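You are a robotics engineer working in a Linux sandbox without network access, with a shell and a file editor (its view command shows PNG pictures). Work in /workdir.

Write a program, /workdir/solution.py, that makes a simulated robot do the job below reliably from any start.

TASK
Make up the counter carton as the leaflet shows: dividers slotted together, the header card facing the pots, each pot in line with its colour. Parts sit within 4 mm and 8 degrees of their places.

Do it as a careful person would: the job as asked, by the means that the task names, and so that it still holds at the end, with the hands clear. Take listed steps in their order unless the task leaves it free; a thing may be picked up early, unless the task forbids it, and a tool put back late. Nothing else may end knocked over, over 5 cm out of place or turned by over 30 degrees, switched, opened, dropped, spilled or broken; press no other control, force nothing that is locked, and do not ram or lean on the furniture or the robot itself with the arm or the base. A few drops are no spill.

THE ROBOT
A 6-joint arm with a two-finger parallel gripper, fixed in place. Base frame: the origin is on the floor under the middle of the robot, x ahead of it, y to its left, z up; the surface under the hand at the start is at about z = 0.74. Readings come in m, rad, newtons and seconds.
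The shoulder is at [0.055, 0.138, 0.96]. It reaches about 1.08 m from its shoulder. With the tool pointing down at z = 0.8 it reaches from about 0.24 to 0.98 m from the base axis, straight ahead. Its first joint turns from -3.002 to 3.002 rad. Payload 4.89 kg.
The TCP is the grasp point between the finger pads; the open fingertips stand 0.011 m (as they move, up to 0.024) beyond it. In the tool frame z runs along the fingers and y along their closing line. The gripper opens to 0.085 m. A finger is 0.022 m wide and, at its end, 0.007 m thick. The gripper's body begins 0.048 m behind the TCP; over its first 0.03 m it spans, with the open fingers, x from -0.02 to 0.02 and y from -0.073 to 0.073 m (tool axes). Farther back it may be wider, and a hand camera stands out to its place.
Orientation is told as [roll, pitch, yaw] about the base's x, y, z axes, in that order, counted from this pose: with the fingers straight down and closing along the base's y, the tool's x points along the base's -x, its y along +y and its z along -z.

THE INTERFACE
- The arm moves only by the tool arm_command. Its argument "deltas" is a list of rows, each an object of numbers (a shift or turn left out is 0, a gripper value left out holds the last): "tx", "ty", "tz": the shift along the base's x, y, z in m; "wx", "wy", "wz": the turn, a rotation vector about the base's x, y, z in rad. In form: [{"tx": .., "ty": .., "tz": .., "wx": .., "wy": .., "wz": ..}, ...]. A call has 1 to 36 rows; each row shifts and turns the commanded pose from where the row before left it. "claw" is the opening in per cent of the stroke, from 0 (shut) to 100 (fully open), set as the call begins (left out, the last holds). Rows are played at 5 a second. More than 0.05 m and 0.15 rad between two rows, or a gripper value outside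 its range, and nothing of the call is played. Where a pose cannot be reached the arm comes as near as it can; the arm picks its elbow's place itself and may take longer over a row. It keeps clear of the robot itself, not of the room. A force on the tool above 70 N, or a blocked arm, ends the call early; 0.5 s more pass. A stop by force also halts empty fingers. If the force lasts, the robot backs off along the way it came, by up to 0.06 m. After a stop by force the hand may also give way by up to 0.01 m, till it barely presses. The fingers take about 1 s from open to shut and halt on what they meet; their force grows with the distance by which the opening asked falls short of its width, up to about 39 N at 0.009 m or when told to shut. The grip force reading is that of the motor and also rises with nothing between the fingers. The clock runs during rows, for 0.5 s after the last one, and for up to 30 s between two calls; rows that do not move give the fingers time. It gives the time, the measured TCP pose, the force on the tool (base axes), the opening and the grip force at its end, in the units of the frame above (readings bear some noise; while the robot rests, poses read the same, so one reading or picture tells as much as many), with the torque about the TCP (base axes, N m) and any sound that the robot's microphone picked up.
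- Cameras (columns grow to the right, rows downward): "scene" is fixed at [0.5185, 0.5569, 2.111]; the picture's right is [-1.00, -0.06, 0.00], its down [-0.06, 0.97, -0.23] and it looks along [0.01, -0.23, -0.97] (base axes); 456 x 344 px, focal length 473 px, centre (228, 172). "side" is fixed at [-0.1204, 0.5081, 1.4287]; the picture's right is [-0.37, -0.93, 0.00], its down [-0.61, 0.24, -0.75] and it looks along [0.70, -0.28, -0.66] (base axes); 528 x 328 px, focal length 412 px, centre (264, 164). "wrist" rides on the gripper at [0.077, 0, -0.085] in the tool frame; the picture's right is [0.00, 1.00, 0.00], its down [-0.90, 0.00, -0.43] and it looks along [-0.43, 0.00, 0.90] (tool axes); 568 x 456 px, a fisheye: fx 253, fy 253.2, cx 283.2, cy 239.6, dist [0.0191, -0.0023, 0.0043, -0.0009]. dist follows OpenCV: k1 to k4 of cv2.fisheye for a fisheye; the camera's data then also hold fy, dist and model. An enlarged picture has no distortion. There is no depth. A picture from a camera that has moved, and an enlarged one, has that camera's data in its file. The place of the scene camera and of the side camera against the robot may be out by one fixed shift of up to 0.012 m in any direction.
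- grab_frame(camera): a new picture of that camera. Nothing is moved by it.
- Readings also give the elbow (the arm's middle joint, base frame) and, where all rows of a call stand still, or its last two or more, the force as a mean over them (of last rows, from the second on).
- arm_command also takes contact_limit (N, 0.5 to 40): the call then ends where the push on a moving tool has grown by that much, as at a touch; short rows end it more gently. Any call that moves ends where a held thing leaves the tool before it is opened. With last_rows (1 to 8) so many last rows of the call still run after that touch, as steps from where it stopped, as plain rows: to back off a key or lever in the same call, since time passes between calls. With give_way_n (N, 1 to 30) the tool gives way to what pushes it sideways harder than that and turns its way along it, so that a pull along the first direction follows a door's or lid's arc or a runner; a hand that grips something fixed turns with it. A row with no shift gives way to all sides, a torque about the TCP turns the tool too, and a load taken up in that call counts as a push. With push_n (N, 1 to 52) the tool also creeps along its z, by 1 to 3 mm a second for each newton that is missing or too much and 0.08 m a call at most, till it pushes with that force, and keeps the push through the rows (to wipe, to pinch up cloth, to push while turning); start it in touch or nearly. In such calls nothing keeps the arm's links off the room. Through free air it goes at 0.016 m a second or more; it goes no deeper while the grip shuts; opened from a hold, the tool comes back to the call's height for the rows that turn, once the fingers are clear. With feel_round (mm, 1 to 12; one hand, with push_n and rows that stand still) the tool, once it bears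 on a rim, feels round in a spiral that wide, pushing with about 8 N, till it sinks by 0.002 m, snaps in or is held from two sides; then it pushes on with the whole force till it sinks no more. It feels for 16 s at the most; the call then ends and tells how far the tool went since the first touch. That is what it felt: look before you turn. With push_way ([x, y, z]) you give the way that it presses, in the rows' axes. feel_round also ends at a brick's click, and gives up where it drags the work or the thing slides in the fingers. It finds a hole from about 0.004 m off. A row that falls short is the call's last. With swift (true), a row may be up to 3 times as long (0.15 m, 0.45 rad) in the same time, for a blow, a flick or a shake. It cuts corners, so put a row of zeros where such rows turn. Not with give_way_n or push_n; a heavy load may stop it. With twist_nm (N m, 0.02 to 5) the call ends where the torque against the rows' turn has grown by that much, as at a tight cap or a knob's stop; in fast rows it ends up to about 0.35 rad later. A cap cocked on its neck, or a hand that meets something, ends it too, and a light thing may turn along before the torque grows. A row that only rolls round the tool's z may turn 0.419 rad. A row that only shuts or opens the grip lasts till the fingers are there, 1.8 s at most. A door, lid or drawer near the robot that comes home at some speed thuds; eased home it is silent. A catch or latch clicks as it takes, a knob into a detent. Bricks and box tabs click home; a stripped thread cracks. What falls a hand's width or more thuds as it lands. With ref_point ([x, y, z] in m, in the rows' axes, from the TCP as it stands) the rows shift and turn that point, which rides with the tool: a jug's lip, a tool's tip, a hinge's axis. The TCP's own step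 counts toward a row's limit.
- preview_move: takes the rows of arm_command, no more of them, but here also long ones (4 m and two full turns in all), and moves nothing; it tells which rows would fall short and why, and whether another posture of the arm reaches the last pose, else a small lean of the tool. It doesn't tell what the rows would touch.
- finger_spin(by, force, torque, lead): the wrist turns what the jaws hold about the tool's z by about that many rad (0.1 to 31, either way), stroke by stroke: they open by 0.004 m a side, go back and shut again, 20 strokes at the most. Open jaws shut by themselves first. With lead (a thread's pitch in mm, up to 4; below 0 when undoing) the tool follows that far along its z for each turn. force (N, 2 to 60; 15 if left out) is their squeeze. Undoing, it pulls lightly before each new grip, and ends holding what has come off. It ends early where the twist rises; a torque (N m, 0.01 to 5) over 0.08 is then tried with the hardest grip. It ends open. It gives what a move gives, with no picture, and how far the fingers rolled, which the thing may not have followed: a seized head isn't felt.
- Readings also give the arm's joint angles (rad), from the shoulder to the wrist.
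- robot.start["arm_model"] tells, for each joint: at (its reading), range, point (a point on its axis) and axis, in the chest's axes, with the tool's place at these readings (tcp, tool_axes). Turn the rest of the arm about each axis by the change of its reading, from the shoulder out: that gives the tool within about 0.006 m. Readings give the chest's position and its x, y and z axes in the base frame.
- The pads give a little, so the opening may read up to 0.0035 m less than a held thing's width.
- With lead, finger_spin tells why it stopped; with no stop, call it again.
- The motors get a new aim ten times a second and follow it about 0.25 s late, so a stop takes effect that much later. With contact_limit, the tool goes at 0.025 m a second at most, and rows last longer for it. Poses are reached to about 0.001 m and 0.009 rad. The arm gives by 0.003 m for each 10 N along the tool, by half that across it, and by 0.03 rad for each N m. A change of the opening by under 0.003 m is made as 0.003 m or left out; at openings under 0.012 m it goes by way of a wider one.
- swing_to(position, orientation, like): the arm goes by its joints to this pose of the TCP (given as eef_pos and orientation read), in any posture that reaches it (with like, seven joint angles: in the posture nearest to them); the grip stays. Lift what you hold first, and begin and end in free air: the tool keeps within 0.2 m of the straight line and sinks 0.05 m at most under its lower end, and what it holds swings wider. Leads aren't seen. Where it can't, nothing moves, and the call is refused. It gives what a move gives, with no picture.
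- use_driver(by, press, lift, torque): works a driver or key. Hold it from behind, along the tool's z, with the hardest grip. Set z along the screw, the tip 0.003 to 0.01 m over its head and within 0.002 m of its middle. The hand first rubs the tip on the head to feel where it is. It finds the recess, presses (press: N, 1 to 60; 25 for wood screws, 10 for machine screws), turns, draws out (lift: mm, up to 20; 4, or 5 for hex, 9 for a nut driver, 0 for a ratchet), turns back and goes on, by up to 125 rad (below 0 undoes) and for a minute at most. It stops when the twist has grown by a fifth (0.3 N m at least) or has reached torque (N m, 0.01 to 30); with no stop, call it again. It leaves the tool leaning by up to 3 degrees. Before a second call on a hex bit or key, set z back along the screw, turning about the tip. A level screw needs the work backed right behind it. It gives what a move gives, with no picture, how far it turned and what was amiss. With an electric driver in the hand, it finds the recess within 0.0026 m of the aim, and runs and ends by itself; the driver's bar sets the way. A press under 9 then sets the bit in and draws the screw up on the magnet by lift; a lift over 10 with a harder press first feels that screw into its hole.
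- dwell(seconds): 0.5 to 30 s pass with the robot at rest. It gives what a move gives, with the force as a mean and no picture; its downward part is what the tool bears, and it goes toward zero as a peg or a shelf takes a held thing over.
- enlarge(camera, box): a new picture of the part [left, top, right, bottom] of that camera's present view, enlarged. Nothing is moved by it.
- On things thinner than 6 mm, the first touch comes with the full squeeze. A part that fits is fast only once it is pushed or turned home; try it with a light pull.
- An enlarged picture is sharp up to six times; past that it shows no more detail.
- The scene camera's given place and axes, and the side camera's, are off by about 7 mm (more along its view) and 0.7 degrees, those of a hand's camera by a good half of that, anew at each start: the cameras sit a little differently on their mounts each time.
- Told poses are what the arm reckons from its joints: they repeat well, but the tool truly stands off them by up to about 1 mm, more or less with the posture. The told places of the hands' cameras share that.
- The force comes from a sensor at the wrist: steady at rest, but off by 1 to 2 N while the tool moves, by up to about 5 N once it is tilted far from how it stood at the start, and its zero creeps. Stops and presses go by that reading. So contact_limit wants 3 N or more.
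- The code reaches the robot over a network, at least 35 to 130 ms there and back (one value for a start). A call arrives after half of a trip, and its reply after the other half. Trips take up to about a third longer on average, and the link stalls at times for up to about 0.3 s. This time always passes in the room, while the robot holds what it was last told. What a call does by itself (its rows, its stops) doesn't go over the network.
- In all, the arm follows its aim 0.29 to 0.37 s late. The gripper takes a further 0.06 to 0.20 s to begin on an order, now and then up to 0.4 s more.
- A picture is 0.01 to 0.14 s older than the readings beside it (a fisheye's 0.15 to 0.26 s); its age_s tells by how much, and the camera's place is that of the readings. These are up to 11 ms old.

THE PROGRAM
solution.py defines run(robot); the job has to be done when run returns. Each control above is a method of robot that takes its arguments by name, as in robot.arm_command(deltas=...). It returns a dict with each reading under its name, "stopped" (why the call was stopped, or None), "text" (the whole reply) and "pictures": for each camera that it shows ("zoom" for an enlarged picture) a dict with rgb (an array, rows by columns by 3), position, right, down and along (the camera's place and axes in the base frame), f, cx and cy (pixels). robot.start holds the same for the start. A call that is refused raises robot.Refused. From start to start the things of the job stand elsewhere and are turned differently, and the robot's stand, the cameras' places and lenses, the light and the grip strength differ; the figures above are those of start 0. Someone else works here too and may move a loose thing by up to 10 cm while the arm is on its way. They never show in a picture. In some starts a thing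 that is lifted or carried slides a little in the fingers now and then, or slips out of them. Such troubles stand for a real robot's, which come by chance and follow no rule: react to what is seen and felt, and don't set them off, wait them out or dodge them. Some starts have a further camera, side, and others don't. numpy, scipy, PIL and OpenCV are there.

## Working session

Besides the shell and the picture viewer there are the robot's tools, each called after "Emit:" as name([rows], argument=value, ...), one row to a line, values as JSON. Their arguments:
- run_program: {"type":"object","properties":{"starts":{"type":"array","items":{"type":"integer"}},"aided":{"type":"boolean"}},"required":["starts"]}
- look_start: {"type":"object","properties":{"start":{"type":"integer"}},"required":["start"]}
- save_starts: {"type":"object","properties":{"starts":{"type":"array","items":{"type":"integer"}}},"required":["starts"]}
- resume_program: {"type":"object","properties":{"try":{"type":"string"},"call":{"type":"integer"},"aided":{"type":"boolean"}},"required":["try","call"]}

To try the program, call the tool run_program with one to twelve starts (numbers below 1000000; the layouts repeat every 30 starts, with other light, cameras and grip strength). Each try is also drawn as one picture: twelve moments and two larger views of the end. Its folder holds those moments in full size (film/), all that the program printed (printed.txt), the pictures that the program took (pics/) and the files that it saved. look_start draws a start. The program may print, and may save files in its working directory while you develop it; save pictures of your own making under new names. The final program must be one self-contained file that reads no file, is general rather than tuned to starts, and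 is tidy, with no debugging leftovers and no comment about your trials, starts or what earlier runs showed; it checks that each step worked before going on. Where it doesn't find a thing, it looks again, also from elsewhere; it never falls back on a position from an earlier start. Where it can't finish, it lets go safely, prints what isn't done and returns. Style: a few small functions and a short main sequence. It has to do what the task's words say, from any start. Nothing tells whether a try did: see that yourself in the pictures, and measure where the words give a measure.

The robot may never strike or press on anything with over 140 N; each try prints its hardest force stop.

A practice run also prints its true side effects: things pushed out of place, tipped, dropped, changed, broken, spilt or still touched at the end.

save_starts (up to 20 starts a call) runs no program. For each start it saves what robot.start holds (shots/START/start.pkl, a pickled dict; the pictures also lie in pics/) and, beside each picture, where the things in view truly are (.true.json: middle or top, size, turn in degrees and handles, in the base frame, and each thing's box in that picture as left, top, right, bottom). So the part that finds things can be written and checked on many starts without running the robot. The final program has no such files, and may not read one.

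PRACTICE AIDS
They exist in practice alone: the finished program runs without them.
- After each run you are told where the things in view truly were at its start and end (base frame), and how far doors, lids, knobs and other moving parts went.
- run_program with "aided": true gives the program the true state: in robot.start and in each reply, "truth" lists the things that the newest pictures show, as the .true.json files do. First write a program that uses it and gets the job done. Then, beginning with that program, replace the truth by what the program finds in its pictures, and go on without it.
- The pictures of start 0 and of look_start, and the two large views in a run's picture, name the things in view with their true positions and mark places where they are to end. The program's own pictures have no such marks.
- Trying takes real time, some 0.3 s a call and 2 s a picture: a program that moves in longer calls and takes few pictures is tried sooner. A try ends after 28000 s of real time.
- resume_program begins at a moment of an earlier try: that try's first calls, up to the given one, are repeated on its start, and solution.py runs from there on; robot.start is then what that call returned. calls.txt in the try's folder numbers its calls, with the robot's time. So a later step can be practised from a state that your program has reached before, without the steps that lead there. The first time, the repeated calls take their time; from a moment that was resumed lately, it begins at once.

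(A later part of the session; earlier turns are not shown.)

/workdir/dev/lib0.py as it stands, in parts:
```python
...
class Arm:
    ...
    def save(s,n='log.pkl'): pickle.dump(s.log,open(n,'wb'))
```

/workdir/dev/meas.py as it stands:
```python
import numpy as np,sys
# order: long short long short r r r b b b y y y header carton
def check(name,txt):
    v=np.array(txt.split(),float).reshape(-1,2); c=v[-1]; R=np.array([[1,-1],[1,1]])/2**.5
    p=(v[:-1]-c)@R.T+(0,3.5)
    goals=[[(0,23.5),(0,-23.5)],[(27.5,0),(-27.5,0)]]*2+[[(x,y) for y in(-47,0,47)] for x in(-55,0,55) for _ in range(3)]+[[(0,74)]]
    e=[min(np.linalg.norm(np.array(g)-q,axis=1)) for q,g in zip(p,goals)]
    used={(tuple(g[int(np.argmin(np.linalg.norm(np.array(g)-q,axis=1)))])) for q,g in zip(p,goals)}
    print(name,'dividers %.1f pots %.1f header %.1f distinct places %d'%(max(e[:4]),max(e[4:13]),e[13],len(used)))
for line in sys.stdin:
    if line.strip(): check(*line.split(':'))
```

Emit:
run_program(starts=[9026,9131,20419,31802,47755,60004,71228,88893,500017,765432])

```text
start 9026: the program ran to its end; ended at 1021 s after 536 calls; force stops 0; side effects: none; picture: runs/037_start9026/film.png
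truly, at the start (base frame, m): long divider middle [0.569, 0.407, 0.768], turned -135.0 degrees; short divider middle [0.605, 0.371, 0.768], turned -135.0 degrees; long divider middle [0.499, 0.477, 0.768], turned -135.0 degrees; short divider middle [0.534, 0.442, 0.768], turned -135.0 degrees; red bolt pot middle [0.871, 0.076, 0.779], turned -168.0 degrees; red bolt pot middle [1.034, 0.122, 0.779], turned -159.0 degrees; red bolt pot middle [0.644, 0.128, 0.779], turned 90.0 degrees; blue nut pot middle [0.899, -0.017, 0.779], turned -61.0 degrees; blue nut pot middle [0.795, 0.156, 0.779], turned -81.0 degrees; blue nut pot middle [0.977, -0.094, 0.758], turned -132.0 degrees; yellow washer pot middle [1.097, 0.025, 0.758], turned -132.0 degrees; yellow washer pot middle [0.924, 0.251, 0.779], turned -161.0 degrees; yellow washer pot middle [0.803, -0.019, 0.779], turned 153.0 degrees; header card middle [0.461, 0.515, 0.811], turned 45.0 degrees
truly, at the end (base frame, m): long divider middle [0.745, 0.3, 0.772], turned 135.0 degrees; short divider middle [0.747, 0.264, 0.772], turned -135.0 degrees; long divider middle [0.712, 0.267, 0.772], turned 135.0 degrees; short divider middle [0.709, 0.303, 0.772], turned -135.0 degrees; red bolt pot middle [0.691, 0.322, 0.783], turned -138.0 degrees; red bolt pot middle [0.657, 0.289, 0.783], turned -130.0 degrees; red bolt pot middle [0.723, 0.355, 0.783], turned 117.0 degrees; blue nut pot middle [0.729, 0.283, 0.783], turned 29.0 degrees; blue nut pot middle [0.761, 0.315, 0.783], turned -15.0 degrees; blue nut pot middle [0.695, 0.249, 0.783], turned -33.0 degrees; yellow washer pot middle [0.735, 0.21, 0.783], turned -27.0 degrees; yellow washer pot middle [0.802, 0.277, 0.783], turned -149.0 degrees; yellow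 washer pot middle [0.767, 0.244, 0.783], turned 168.0 degrees; header card middle [0.782, 0.336, 0.815], turned -45.0 degrees; counter carton middle [0.731, 0.285, 0.774], turned -45.0 degrees; carton kit board middle [0.697, 0.251, 0.754], turned -45.0 degrees
The carton is made up.

start 9131: the program ran to its end; ended at 1784 s after 876 calls; force stops 0; side effects: none; picture: runs/037_start9131/film.png
truly, at the start (base frame, m): long divider middle [0.569, 0.336, 0.768], turned -135.0 degrees; short divider middle [0.605, 0.301, 0.768], turned -135.0 degrees; long divider middle [0.499, 0.407, 0.768], turned -135.0 degrees; short divider middle [0.534, 0.371, 0.768], turned -135.0 degrees; red bolt pot middle [0.939, -0.197, 0.758], turned 45.0 degrees; red bolt pot middle [0.794, -0.129, 0.779], turned 24.0 degrees; red bolt pot middle [0.718, -0.057, 0.779], turned 151.0 degrees; blue nut pot middle [0.928, -0.068, 0.779], turned 122.0 degrees; blue nut pot middle [1.042, -0.001, 0.779], turned -171.0 degrees; blue nut pot middle [0.692, 0.011, 0.779], turned 78.0 degrees; yellow washer pot middle [0.834, 0.07, 0.779], turned -57.0 degrees; yellow washer pot middle [0.603, 0.146, 0.779], turned 97.0 degrees; yellow washer pot middle [1.033, 0.152, 0.759], turned 125.0 degrees; header card middle [0.461, 0.444, 0.811], turned 45.0 degrees
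truly, at the end (base frame, m): long divider middle [0.745, 0.229, 0.772], turned 135.0 degrees; short divider middle [0.748, 0.193, 0.772], turned -135.0 degrees; long divider middle [0.712, 0.196, 0.772], turned 135.0 degrees; short divider middle [0.709, 0.232, 0.772], turned -135.0 degrees; red bolt pot middle [0.658, 0.22, 0.783], turned 90.0 degrees; red bolt pot middle [0.691, 0.252, 0.783], turned 48.0 degrees; red bolt pot middle [0.725, 0.285, 0.783], turned -164.0 degrees; blue nut pot middle [0.73, 0.213, 0.783], turned 143.0 degrees; blue nut pot middle [0.696, 0.18, 0.783], turned -116.0 degrees; blue nut pot middle [0.764, 0.246, 0.783], turned 153.0 degrees; yellow washer pot middle [0.802, 0.208, 0.783], turned 11.0 degrees; yellow washer pot middle [0.769, 0.174, 0.783], turned 100.0 degrees; yellow washer pot middle [0.736, 0.141, 0.783], turned 85.0 degrees; header card middle [0.781, 0.264, 0.815], turned -45.0 degrees; counter carton middle [0.732, 0.215, 0.774], turned -45.0 degrees; carton kit board middle [0.697, 0.181, 0.754], turned -45.0 degrees
A card slipped out of the fingers.
Trying again: a move was stopped.
Trying again: the fingers missed a card.
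Trying again: the fingers missed a card.
A card slipped out of the fingers.
Trying again: the hand met something on its way.
A pot slipped out of the fingers.
Trying again: a move was stopped.
The carton is made up.

start 20419: the program ran to its end; ended at 1192 s after 610 calls; force stops 0; side effects: none; picture: runs/037_start20419/film.png
truly, at the start (base frame, m): long divider middle [0.392, 0.442, 0.768], turned -135.0 degrees; short divider middle [0.428, 0.407, 0.768], turned -135.0 degrees; long divider middle [0.322, 0.513, 0.768], turned -135.0 degrees; short divider middle [0.357, 0.477, 0.768], turned -135.0 degrees; red bolt pot middle [0.884, 0.234, 0.759], turned -50.0 degrees; red bolt pot middle [0.85, 0.103, 0.779], turned -70.0 degrees; red bolt pot middle [0.447, 0.221, 0.779], turned 125.0 degrees; blue nut pot middle [0.752, 0.083, 0.779], turned -77.0 degrees; blue nut pot middle [0.684, 0.11, 0.779], turned 67.0 degrees; blue nut pot middle [0.564, 0.068, 0.779], turned -4.0 degrees; yellow washer pot middle [0.542, 0.139, 0.779], turned 170.0 degrees; yellow washer pot middle [0.593, -0.013, 0.779], turned -24.0 degrees; yellow washer pot middle [0.783, -0.083, 0.759], turned 44.0 degrees; header card middle [0.284, 0.55, 0.811], turned 45.0 degrees; carton kit board middle [0.52, 0.286, 0.754], turned -45.0 degrees; counter carton middle [0.554, 0.321, 0.774], turned -45.0 degrees
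truly, at the end (base frame, m): long divider middle [0.569, 0.335, 0.772], turned 135.0 degrees; short divider middle [0.572, 0.299, 0.772], turned -135.0 degrees; long divider middle [0.536, 0.301, 0.772], turned 135.0 degrees; short divider middle [0.532, 0.337, 0.772], turned -135.0 degrees; red bolt pot middle [0.514, 0.358, 0.783], turned 19.0 degrees; red bolt pot middle [0.481, 0.324, 0.783], turned -43.0 degrees; red bolt pot middle [0.547, 0.391, 0.783], turned -127.0 degrees; blue nut pot middle [0.519, 0.285, 0.783], turned -13.0 degrees; blue nut pot middle [0.584, 0.351, 0.783], turned 130.0 degrees; blue nut pot middle [0.552, 0.319, 0.783], turned -88.0 degrees; yellow washer pot middle [0.625, 0.313, 0.783], turned -164.0 degrees; yellow washer pot middle [0.591, 0.28, 0.783], turned -6.0 degrees; yellow washer pot middle [0.558, 0.247, 0.783], turned 112.0 degrees; header card middle [0.604, 0.37, 0.815], turned -45.0 degrees; counter carton middle [0.554, 0.321, 0.774], turned -45.0 degrees; carton kit board middle [0.52, 0.286, 0.754], turned -45.0 degrees
A pot slipped out of the fingers.
Trying again: a move was stopped.
The carton is made up.

start 31802: the program ran to its end; ended at 832 s after 443 calls; force stops 0; side effects: none; picture: runs/037_start31802/film.png
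truly, at the start (base frame, m): long divider middle [0.605, 0.371, 0.768], turned -135.0 degrees; short divider middle [0.64, 0.336, 0.768], turned -135.0 degrees; long divider middle [0.534, 0.442, 0.768], turned -135.0 degrees; short divider middle [0.569, 0.407, 0.768], turned -135.0 degrees; red bolt pot middle [0.643, 0.148, 0.779], turned -10.0 degrees; red bolt pot middle [0.948, 0.105, 0.779], turned -108.0 degrees; red bolt pot middle [0.718, 0.119, 0.779], turned -32.0 degrees; blue nut pot middle [0.784, 0.006, 0.779], turned -163.0 degrees; blue nut pot middle [0.712, 0.03, 0.779], turned -107.0 degrees; blue nut pot middle [0.823, -0.089, 0.779], turned -78.0 degrees; yellow washer pot middle [0.916, 0.223, 0.779], turned 41.0 degrees; yellow washer pot middle [0.864, -0.147, 0.779], turned -105.0 degrees; yellow washer pot middle [0.998, -0.149, 0.759], turned -137.0 degrees; header card middle [0.496, 0.479, 0.811], turned 45.0 degrees; carton kit board middle [0.732, 0.216, 0.754], turned -45.0 degrees; counter carton middle [0.766, 0.25, 0.774], turned -45.0 degrees
truly, at the end (base frame, m): long divider middle [0.78, 0.265, 0.772], turned 135.0 degrees; short divider middle [0.783, 0.228, 0.772], turned -135.0 degrees; long divider middle [0.747, 0.231, 0.772], turned 135.0 degrees; short divider middle [0.744, 0.268, 0.772], turned -135.0 degrees; red bolt pot middle [0.726, 0.287, 0.783], turned 17.0 degrees; red bolt pot middle [0.693, 0.253, 0.783], turned -80.0 degrees; red bolt pot middle [0.759, 0.32, 0.783], turned -6.0 degrees; blue nut pot middle [0.764, 0.247, 0.783], turned 110.0 degrees; blue nut pot middle [0.797, 0.281, 0.783], turned -68.0 degrees; blue nut pot middle [0.731, 0.214, 0.783], turned -33.0 degrees; yellow washer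 pot middle [0.835, 0.241, 0.783], turned 62.0 degrees; yellow washer pot middle [0.802, 0.209, 0.783], turned -74.0 degrees; yellow washer pot middle [0.77, 0.175, 0.783], turned -101.0 degrees; header card middle [0.816, 0.299, 0.815], turned -45.0 degrees; counter carton middle [0.767, 0.25, 0.774], turned -45.0 degrees; carton kit board middle [0.732, 0.216, 0.754], turned -45.0 degrees
The carton is made up.

start 47755: the program ran to its end; ended at 995 s after 502 calls; force stops 0; side effects: none; picture: runs/037_start47755/film.png
truly, at the start (base frame, m): long divider middle [0.534, 0.371, 0.768], turned -135.0 degrees; short divider middle [0.569, 0.336, 0.768], turned -135.0 degrees; long divider middle [0.463, 0.442, 0.768], turned -135.0 degrees; short divider middle [0.499, 0.407, 0.768], turned -135.0 degrees; red bolt pot middle [0.797, 0.155, 0.779], turned 6.0 degrees; red bolt pot middle [0.855, 0.25, 0.779], turned -66.0 degrees; red bolt pot middle [0.741, -0.074, 0.779], turned 118.0 degrees; blue nut pot middle [0.81, -0.13, 0.779], turned 145.0 degrees; blue nut pot middle [0.596, 0.163, 0.779], turned -176.0 degrees; blue nut pot middle [0.991, 0.115, 0.779], turned -138.0 degrees; yellow washer pot middle [0.682, 0.02, 0.779], turned 85.0 degrees; yellow washer pot middle [0.89, -0.008, 0.779], turned 96.0 degrees; yellow washer pot middle [1.052, -0.021, 0.758], turned -131.0 degrees; header card middle [0.426, 0.479, 0.811], turned 45.0 degrees
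truly, at the end (base frame, m): long divider middle [0.71, 0.264, 0.772], turned 135.0 degrees; short divider middle [0.713, 0.228, 0.772], turned -135.0 degrees; long divider middle [0.677, 0.231, 0.772], turned 135.0 degrees; short divider middle [0.673, 0.267, 0.772], turned -135.0 degrees; red bolt pot middle [0.655, 0.286, 0.783], turned 33.0 degrees; red bolt pot middle [0.689, 0.32, 0.783], turned -51.0 degrees; red bolt pot middle [0.622, 0.254, 0.783], turned 169.0 degrees; blue nut pot middle [0.66, 0.215, 0.783], turned 172.0 degrees; blue nut pot middle [0.727, 0.281, 0.783], turned -145.0 degrees; blue nut pot middle [0.694, 0.248, 0.783], turned -132.0 degrees; yellow washer pot middle [0.766, 0.242, 0.783], turned 160.0 degrees; yellow washer pot middle [0.733, 0.209, 0.783], turned 111.0 degrees; yellow washer pot middle [0.7, 0.176, 0.783], turned -6.0 degrees; header card middle [0.745, 0.3, 0.815], turned -45.0 degrees; counter carton middle [0.696, 0.25, 0.774], turned -45.0 degrees; carton kit board middle [0.661, 0.216, 0.754], turned -45.0 degrees
Trying again: a pot is not where it was.
The carton is made up.

start 60004: the program ran to its end; ended at 1223 s after 612 calls; force stops 0; side effects: none; picture: runs/037_start60004/film.png
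truly, at the start (base frame, m): long divider middle [0.499, 0.336, 0.768], turned -135.0 degrees; short divider middle [0.534, 0.301, 0.768], turned -135.0 degrees; long divider middle [0.428, 0.407, 0.768], turned -135.0 degrees; short divider middle [0.463, 0.371, 0.768], turned -135.0 degrees; red bolt pot middle [0.96, -0.11, 0.758], turned -135.0 degrees; red bolt pot middle [0.997, 0.041, 0.779], turned -71.0 degrees; red bolt pot middle [0.626, 0.006, 0.779], turned 162.0 degrees; blue nut pot middle [0.76, 0.132, 0.779], turned -65.0 degrees; blue nut pot middle [0.892, 0.031, 0.779], turned -56.0 degrees; blue nut pot middle [0.559, 0.081, 0.779], turned -51.0 degrees; yellow washer pot middle [0.74, 0.063, 0.779], turned -55.0 degrees; yellow washer pot middle [0.499, 0.109, 0.779], turned 92.0 degrees; yellow washer pot middle [0.702, -0.122, 0.779], turned 22.0 degrees; header card middle [0.39, 0.444, 0.811], turned 45.0 degrees
truly, at the end (base frame, m): long divider middle [0.675, 0.229, 0.772], turned 135.0 degrees; short divider middle [0.678, 0.193, 0.772], turned -135.0 degrees; long divider middle [0.642, 0.196, 0.772], turned 135.0 degrees; short divider middle [0.639, 0.232, 0.772], turned 45.0 degrees; red bolt pot middle [0.587, 0.218, 0.783], turned -62.0 degrees; red bolt pot middle [0.621, 0.252, 0.783], turned -56.0 degrees; red bolt pot middle [0.653, 0.285, 0.783], turned -139.0 degrees; blue nut pot middle [0.692, 0.246, 0.783], turned 13.0 degrees; blue nut pot middle [0.624, 0.179, 0.783], turned -42.0 degrees; blue nut pot middle [0.659, 0.213, 0.783], turned -41.0 degrees; yellow washer pot middle [0.731, 0.207, 0.783], turned -28.0 degrees; yellow washer pot middle [0.697, 0.174, 0.783], turned 108.0 degrees; yellow washer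 pot middle [0.662, 0.14, 0.783], turned 73.0 degrees; header card middle [0.709, 0.264, 0.815], turned -45.0 degrees; counter carton middle [0.661, 0.215, 0.774], turned -45.0 degrees; carton kit board middle [0.626, 0.18, 0.754], turned -45.0 degrees
A card slipped out of the fingers.
Trying again: a move was stopped.
Trying again: the fingers missed a pot.
The carton is made up.

start 71228: the program ran to its end; ended at 955 s after 521 calls; force stops 0; side effects: none; picture: runs/037_start71228/film.png
truly, at the start (base frame, m): long divider middle [0.428, 0.477, 0.768], turned -135.0 degrees; short divider middle [0.463, 0.442, 0.768], turned -135.0 degrees; long divider middle [0.357, 0.548, 0.768], turned -135.0 degrees; short divider middle [0.392, 0.513, 0.768], turned -135.0 degrees; red bolt pot middle [0.445, 0.24, 0.779], turned 59.0 degrees; red bolt pot middle [0.731, 0.195, 0.779], turned 130.0 degrees; red bolt pot middle [0.835, 0.176, 0.779], turned -144.0 degrees; blue nut pot middle [0.867, 0.004, 0.758], turned -131.0 degrees; blue nut pot middle [0.986, 0.122, 0.758], turned -136.0 degrees; blue nut pot middle [0.699, 0.096, 0.779], turned 28.0 degrees; yellow washer pot middle [0.747, 0.301, 0.779], turned -86.0 degrees; yellow washer pot middle [0.559, 0.214, 0.779], turned -169.0 degrees; yellow washer pot middle [0.639, 0.03, 0.779], turned -57.0 degrees; header card middle [0.32, 0.585, 0.811], turned 45.0 degrees; carton kit board middle [0.555, 0.322, 0.754], turned -45.0 degrees; counter carton middle [0.589, 0.356, 0.774], turned -45.0 degrees
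truly, at the end (base frame, m): long divider middle [0.604, 0.37, 0.772], turned 135.0 degrees; short divider middle [0.607, 0.334, 0.772], turned -135.0 degrees; long divider middle [0.571, 0.337, 0.772], turned 135.0 degrees; short divider middle [0.569, 0.373, 0.772], turned -135.0 degrees; red bolt pot middle [0.582, 0.426, 0.783], turned 71.0 degrees; red bolt pot middle [0.549, 0.393, 0.783], turned 155.0 degrees; red bolt pot middle [0.516, 0.36, 0.783], turned -120.0 degrees; blue nut pot middle [0.587, 0.353, 0.783], turned -70.0 degrees; blue nut pot middle [0.553, 0.321, 0.783], turned -110.0 degrees; blue nut pot middle [0.62, 0.387, 0.783], turned 97.0 degrees; yellow washer pot middle [0.661, 0.348, 0.783], turned -95.0 degrees; yellow washer pot middle [0.626, 0.314, 0.783], turned -175.0 degrees; yellow washer pot middle [0.593, 0.282, 0.783], turned -21.0 degrees; header card middle [0.64, 0.405, 0.815], turned -45.0 degrees; counter carton middle [0.59, 0.356, 0.774], turned -45.0 degrees; carton kit board middle [0.555, 0.322, 0.754], turned -45.0 degrees
truly, parts that move: mailer left inner wall turns from 90 (shut) to 0 (open) degrees: 0 at the start, 0 to 0 on the way, 0 at the end
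The carton is made up.

start 88893: the program ran to its end; ended at 940 s after 502 calls; force stops 0; side effects: none; picture: runs/037_start88893/film.png
truly, at the start (base frame, m): long divider middle [0.463, 0.301, 0.768], turned -135.0 degrees; short divider middle [0.499, 0.265, 0.768], turned -135.0 degrees; long divider middle [0.392, 0.371, 0.768], turned -135.0 degrees; short divider middle [0.428, 0.336, 0.768], turned -135.0 degrees; red bolt pot middle [0.922, -0.144, 0.758], turned 45.0 degrees; red bolt pot middle [0.751, -0.041, 0.779], turned 72.0 degrees; red bolt pot middle [0.478, 0.075, 0.779], turned -108.0 degrees; blue nut pot middle [0.688, -0.097, 0.779], turned 12.0 degrees; blue nut pot middle [0.66, 0.013, 0.779], turned 169.0 degrees; blue nut pot middle [0.599, -0.063, 0.779], turned -80.0 degrees; yellow washer pot middle [0.773, 0.185, 0.779], turned -39.0 degrees; yellow washer pot middle [0.547, -0.011, 0.779], turned 81.0 degrees; yellow washer pot middle [0.714, -0.187, 0.779], turned 4.0 degrees; header card middle [0.355, 0.409, 0.811], turned 45.0 degrees; counter carton middle [0.625, 0.179, 0.774], turned -45.0 degrees; carton kit board middle [0.59, 0.145, 0.754], turned -45.0 degrees
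truly, at the end (base frame, m): long divider middle [0.639, 0.193, 0.772], turned 135.0 degrees; short divider middle [0.642, 0.157, 0.772], turned -135.0 degrees; long divider middle [0.606, 0.16, 0.772], turned 135.0 degrees; short divider middle [0.603, 0.196, 0.772], turned -135.0 degrees; red bolt pot middle [0.55, 0.183, 0.783], turned 120.0 degrees; red bolt pot middle [0.584, 0.216, 0.783], turned 114.0 degrees; red bolt pot middle [0.616, 0.249, 0.783], turned -70.0 degrees; blue nut pot middle [0.589, 0.144, 0.783], turned 57.0 degrees; blue nut pot middle [0.655, 0.21, 0.783], turned 156.0 degrees; blue nut pot middle [0.622, 0.177, 0.783], turned -155.0 degrees; yellow washer pot middle [0.694, 0.172, 0.783], turned -16.0 degrees; yellow washer pot middle [0.661, 0.138, 0.783], turned 108.0 degrees; yellow washer pot middle [0.628, 0.104, 0.783], turned 34.0 degrees; header card middle [0.675, 0.23, 0.815], turned -45.0 degrees; counter carton middle [0.625, 0.179, 0.774], turned -45.0 degrees; carton kit board middle [0.59, 0.145, 0.754], turned -45.0 degrees
A pot slipped out of the fingers.
Trying again: a move was stopped.
A pot slipped out of the fingers.
Trying again: a move was stopped.
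The carton is made up.

start 500017: the program ran to its end; ended at 993 s after 534 calls; force stops 0; side effects: none; picture: runs/037_start500017/film.png
truly, at the start (base frame, m): long divider middle [0.534, 0.513, 0.768], turned -135.0 degrees; short divider middle [0.569, 0.477, 0.768], turned -135.0 degrees; long divider middle [0.463, 0.583, 0.768], turned -135.0 degrees; short divider middle [0.499, 0.548, 0.768], turned -135.0 degrees; red bolt pot middle [0.643, 0.285, 0.779], turned -141.0 degrees; red bolt pot middle [0.81, -0.001, 0.779], turned -71.0 degrees; red bolt pot middle [0.998, 0.329, 0.759], turned -46.0 degrees; blue nut pot middle [0.556, 0.254, 0.779], turned -10.0 degrees; blue nut pot middle [0.822, 0.249, 0.779], turned -29.0 degrees; blue nut pot middle [0.721, 0.152, 0.779], turned -7.0 degrees; yellow washer pot middle [0.991, 0.148, 0.779], turned -153.0 degrees; yellow washer pot middle [0.749, 0.062, 0.779], turned 88.0 degrees; yellow washer pot middle [0.896, 0.076, 0.779], turned 163.0 degrees; header card middle [0.426, 0.621, 0.811], turned 45.0 degrees; carton kit board middle [0.661, 0.357, 0.754], turned -45.0 degrees; counter carton middle [0.696, 0.391, 0.774], turned -45.0 degrees
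truly, at the end (base frame, m): long divider middle [0.71, 0.406, 0.772], turned 135.0 degrees; short divider middle [0.712, 0.369, 0.772], turned -135.0 degrees; long divider middle [0.676, 0.372, 0.772], turned 135.0 degrees; short divider middle [0.673, 0.409, 0.772], turned -135.0 degrees; red bolt pot middle [0.688, 0.462, 0.783], turned -144.0 degrees; red bolt pot middle [0.621, 0.395, 0.783], turned -28.0 degrees; red bolt pot middle [0.654, 0.429, 0.783], turned 154.0 degrees; blue nut pot middle [0.693, 0.39, 0.783], turned 56.0 degrees; blue nut pot middle [0.725, 0.423, 0.783], turned 23.0 degrees; blue nut pot middle [0.66, 0.356, 0.783], turned 108.0 degrees; yellow washer pot middle [0.7, 0.317, 0.783], turned -147.0 degrees; yellow washer pot middle [0.766, 0.384, 0.783], turned 118.0 degrees; yellow washer pot middle [0.732, 0.351, 0.783], turned 172.0 degrees; header card middle [0.745, 0.442, 0.815], turned -45.0 degrees; counter carton middle [0.696, 0.391, 0.774], turned -45.0 degrees; carton kit board middle [0.661, 0.357, 0.754], turned -45.0 degrees
A pot slipped out of the fingers.
Trying again: a move was stopped.
A pot slipped out of the fingers.
Trying again: a move was stopped.
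The carton is made up.

start 765432: the program ran to its end; ended at 847 s after 460 calls; force stops 0; side effects: none; picture: runs/037_start765432/film.png
truly, at the start (base frame, m): long divider middle [0.534, 0.513, 0.768], turned -135.0 degrees; short divider middle [0.569, 0.477, 0.768], turned -135.0 degrees; long divider middle [0.463, 0.583, 0.768], turned -135.0 degrees; short divider middle [0.499, 0.548, 0.768], turned -135.0 degrees; red bolt pot middle [0.769, 0.177, 0.779], turned 144.0 degrees; red bolt pot middle [0.872, 0.023, 0.779], turned -55.0 degrees; red bolt pot middle [0.826, 0.423, 0.779], turned -147.0 degrees; blue nut pot middle [0.999, 0.247, 0.779], turned 124.0 degrees; blue nut pot middle [0.943, 0.295, 0.779], turned -46.0 degrees; blue nut pot middle [0.779, 0.056, 0.779], turned -39.0 degrees; yellow washer pot middle [0.869, 0.124, 0.779], turned 121.0 degrees; yellow washer pot middle [0.649, 0.232, 0.779], turned 5.0 degrees; yellow washer pot middle [0.883, 0.231, 0.779], turned 79.0 degrees; header card middle [0.426, 0.621, 0.811], turned 45.0 degrees
truly, at the end (base frame, m): long divider middle [0.711, 0.406, 0.772], turned 135.0 degrees; short divider middle [0.713, 0.37, 0.772], turned -135.0 degrees; long divider middle [0.677, 0.372, 0.772], turned 135.0 degrees; short divider middle [0.674, 0.408, 0.772], turned -135.0 degrees; red bolt pot middle [0.655, 0.428, 0.783], turned 165.0 degrees; red bolt pot middle [0.622, 0.395, 0.783], turned -8.0 degrees; red bolt pot middle [0.688, 0.461, 0.783], turned -144.0 degrees; blue nut pot middle [0.693, 0.389, 0.783], turned -167.0 degrees; blue nut pot middle [0.726, 0.423, 0.783], turned -34.0 degrees; blue nut pot middle [0.661, 0.356, 0.783],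 turned 48.0 degrees; yellow washer pot middle [0.7, 0.318, 0.783], turned 128.0 degrees; yellow washer pot middle [0.766, 0.384, 0.783], turned 56.0 degrees; yellow washer pot middle [0.733, 0.351, 0.783], turned 83.0 degrees; header card middle [0.746, 0.442, 0.815], turned -45.0 degrees; counter carton middle [0.696, 0.392, 0.774], turned -45.0 degrees; carton kit board middle [0.661, 0.357, 0.754], turned -45.0 degrees
The carton is made up.
```

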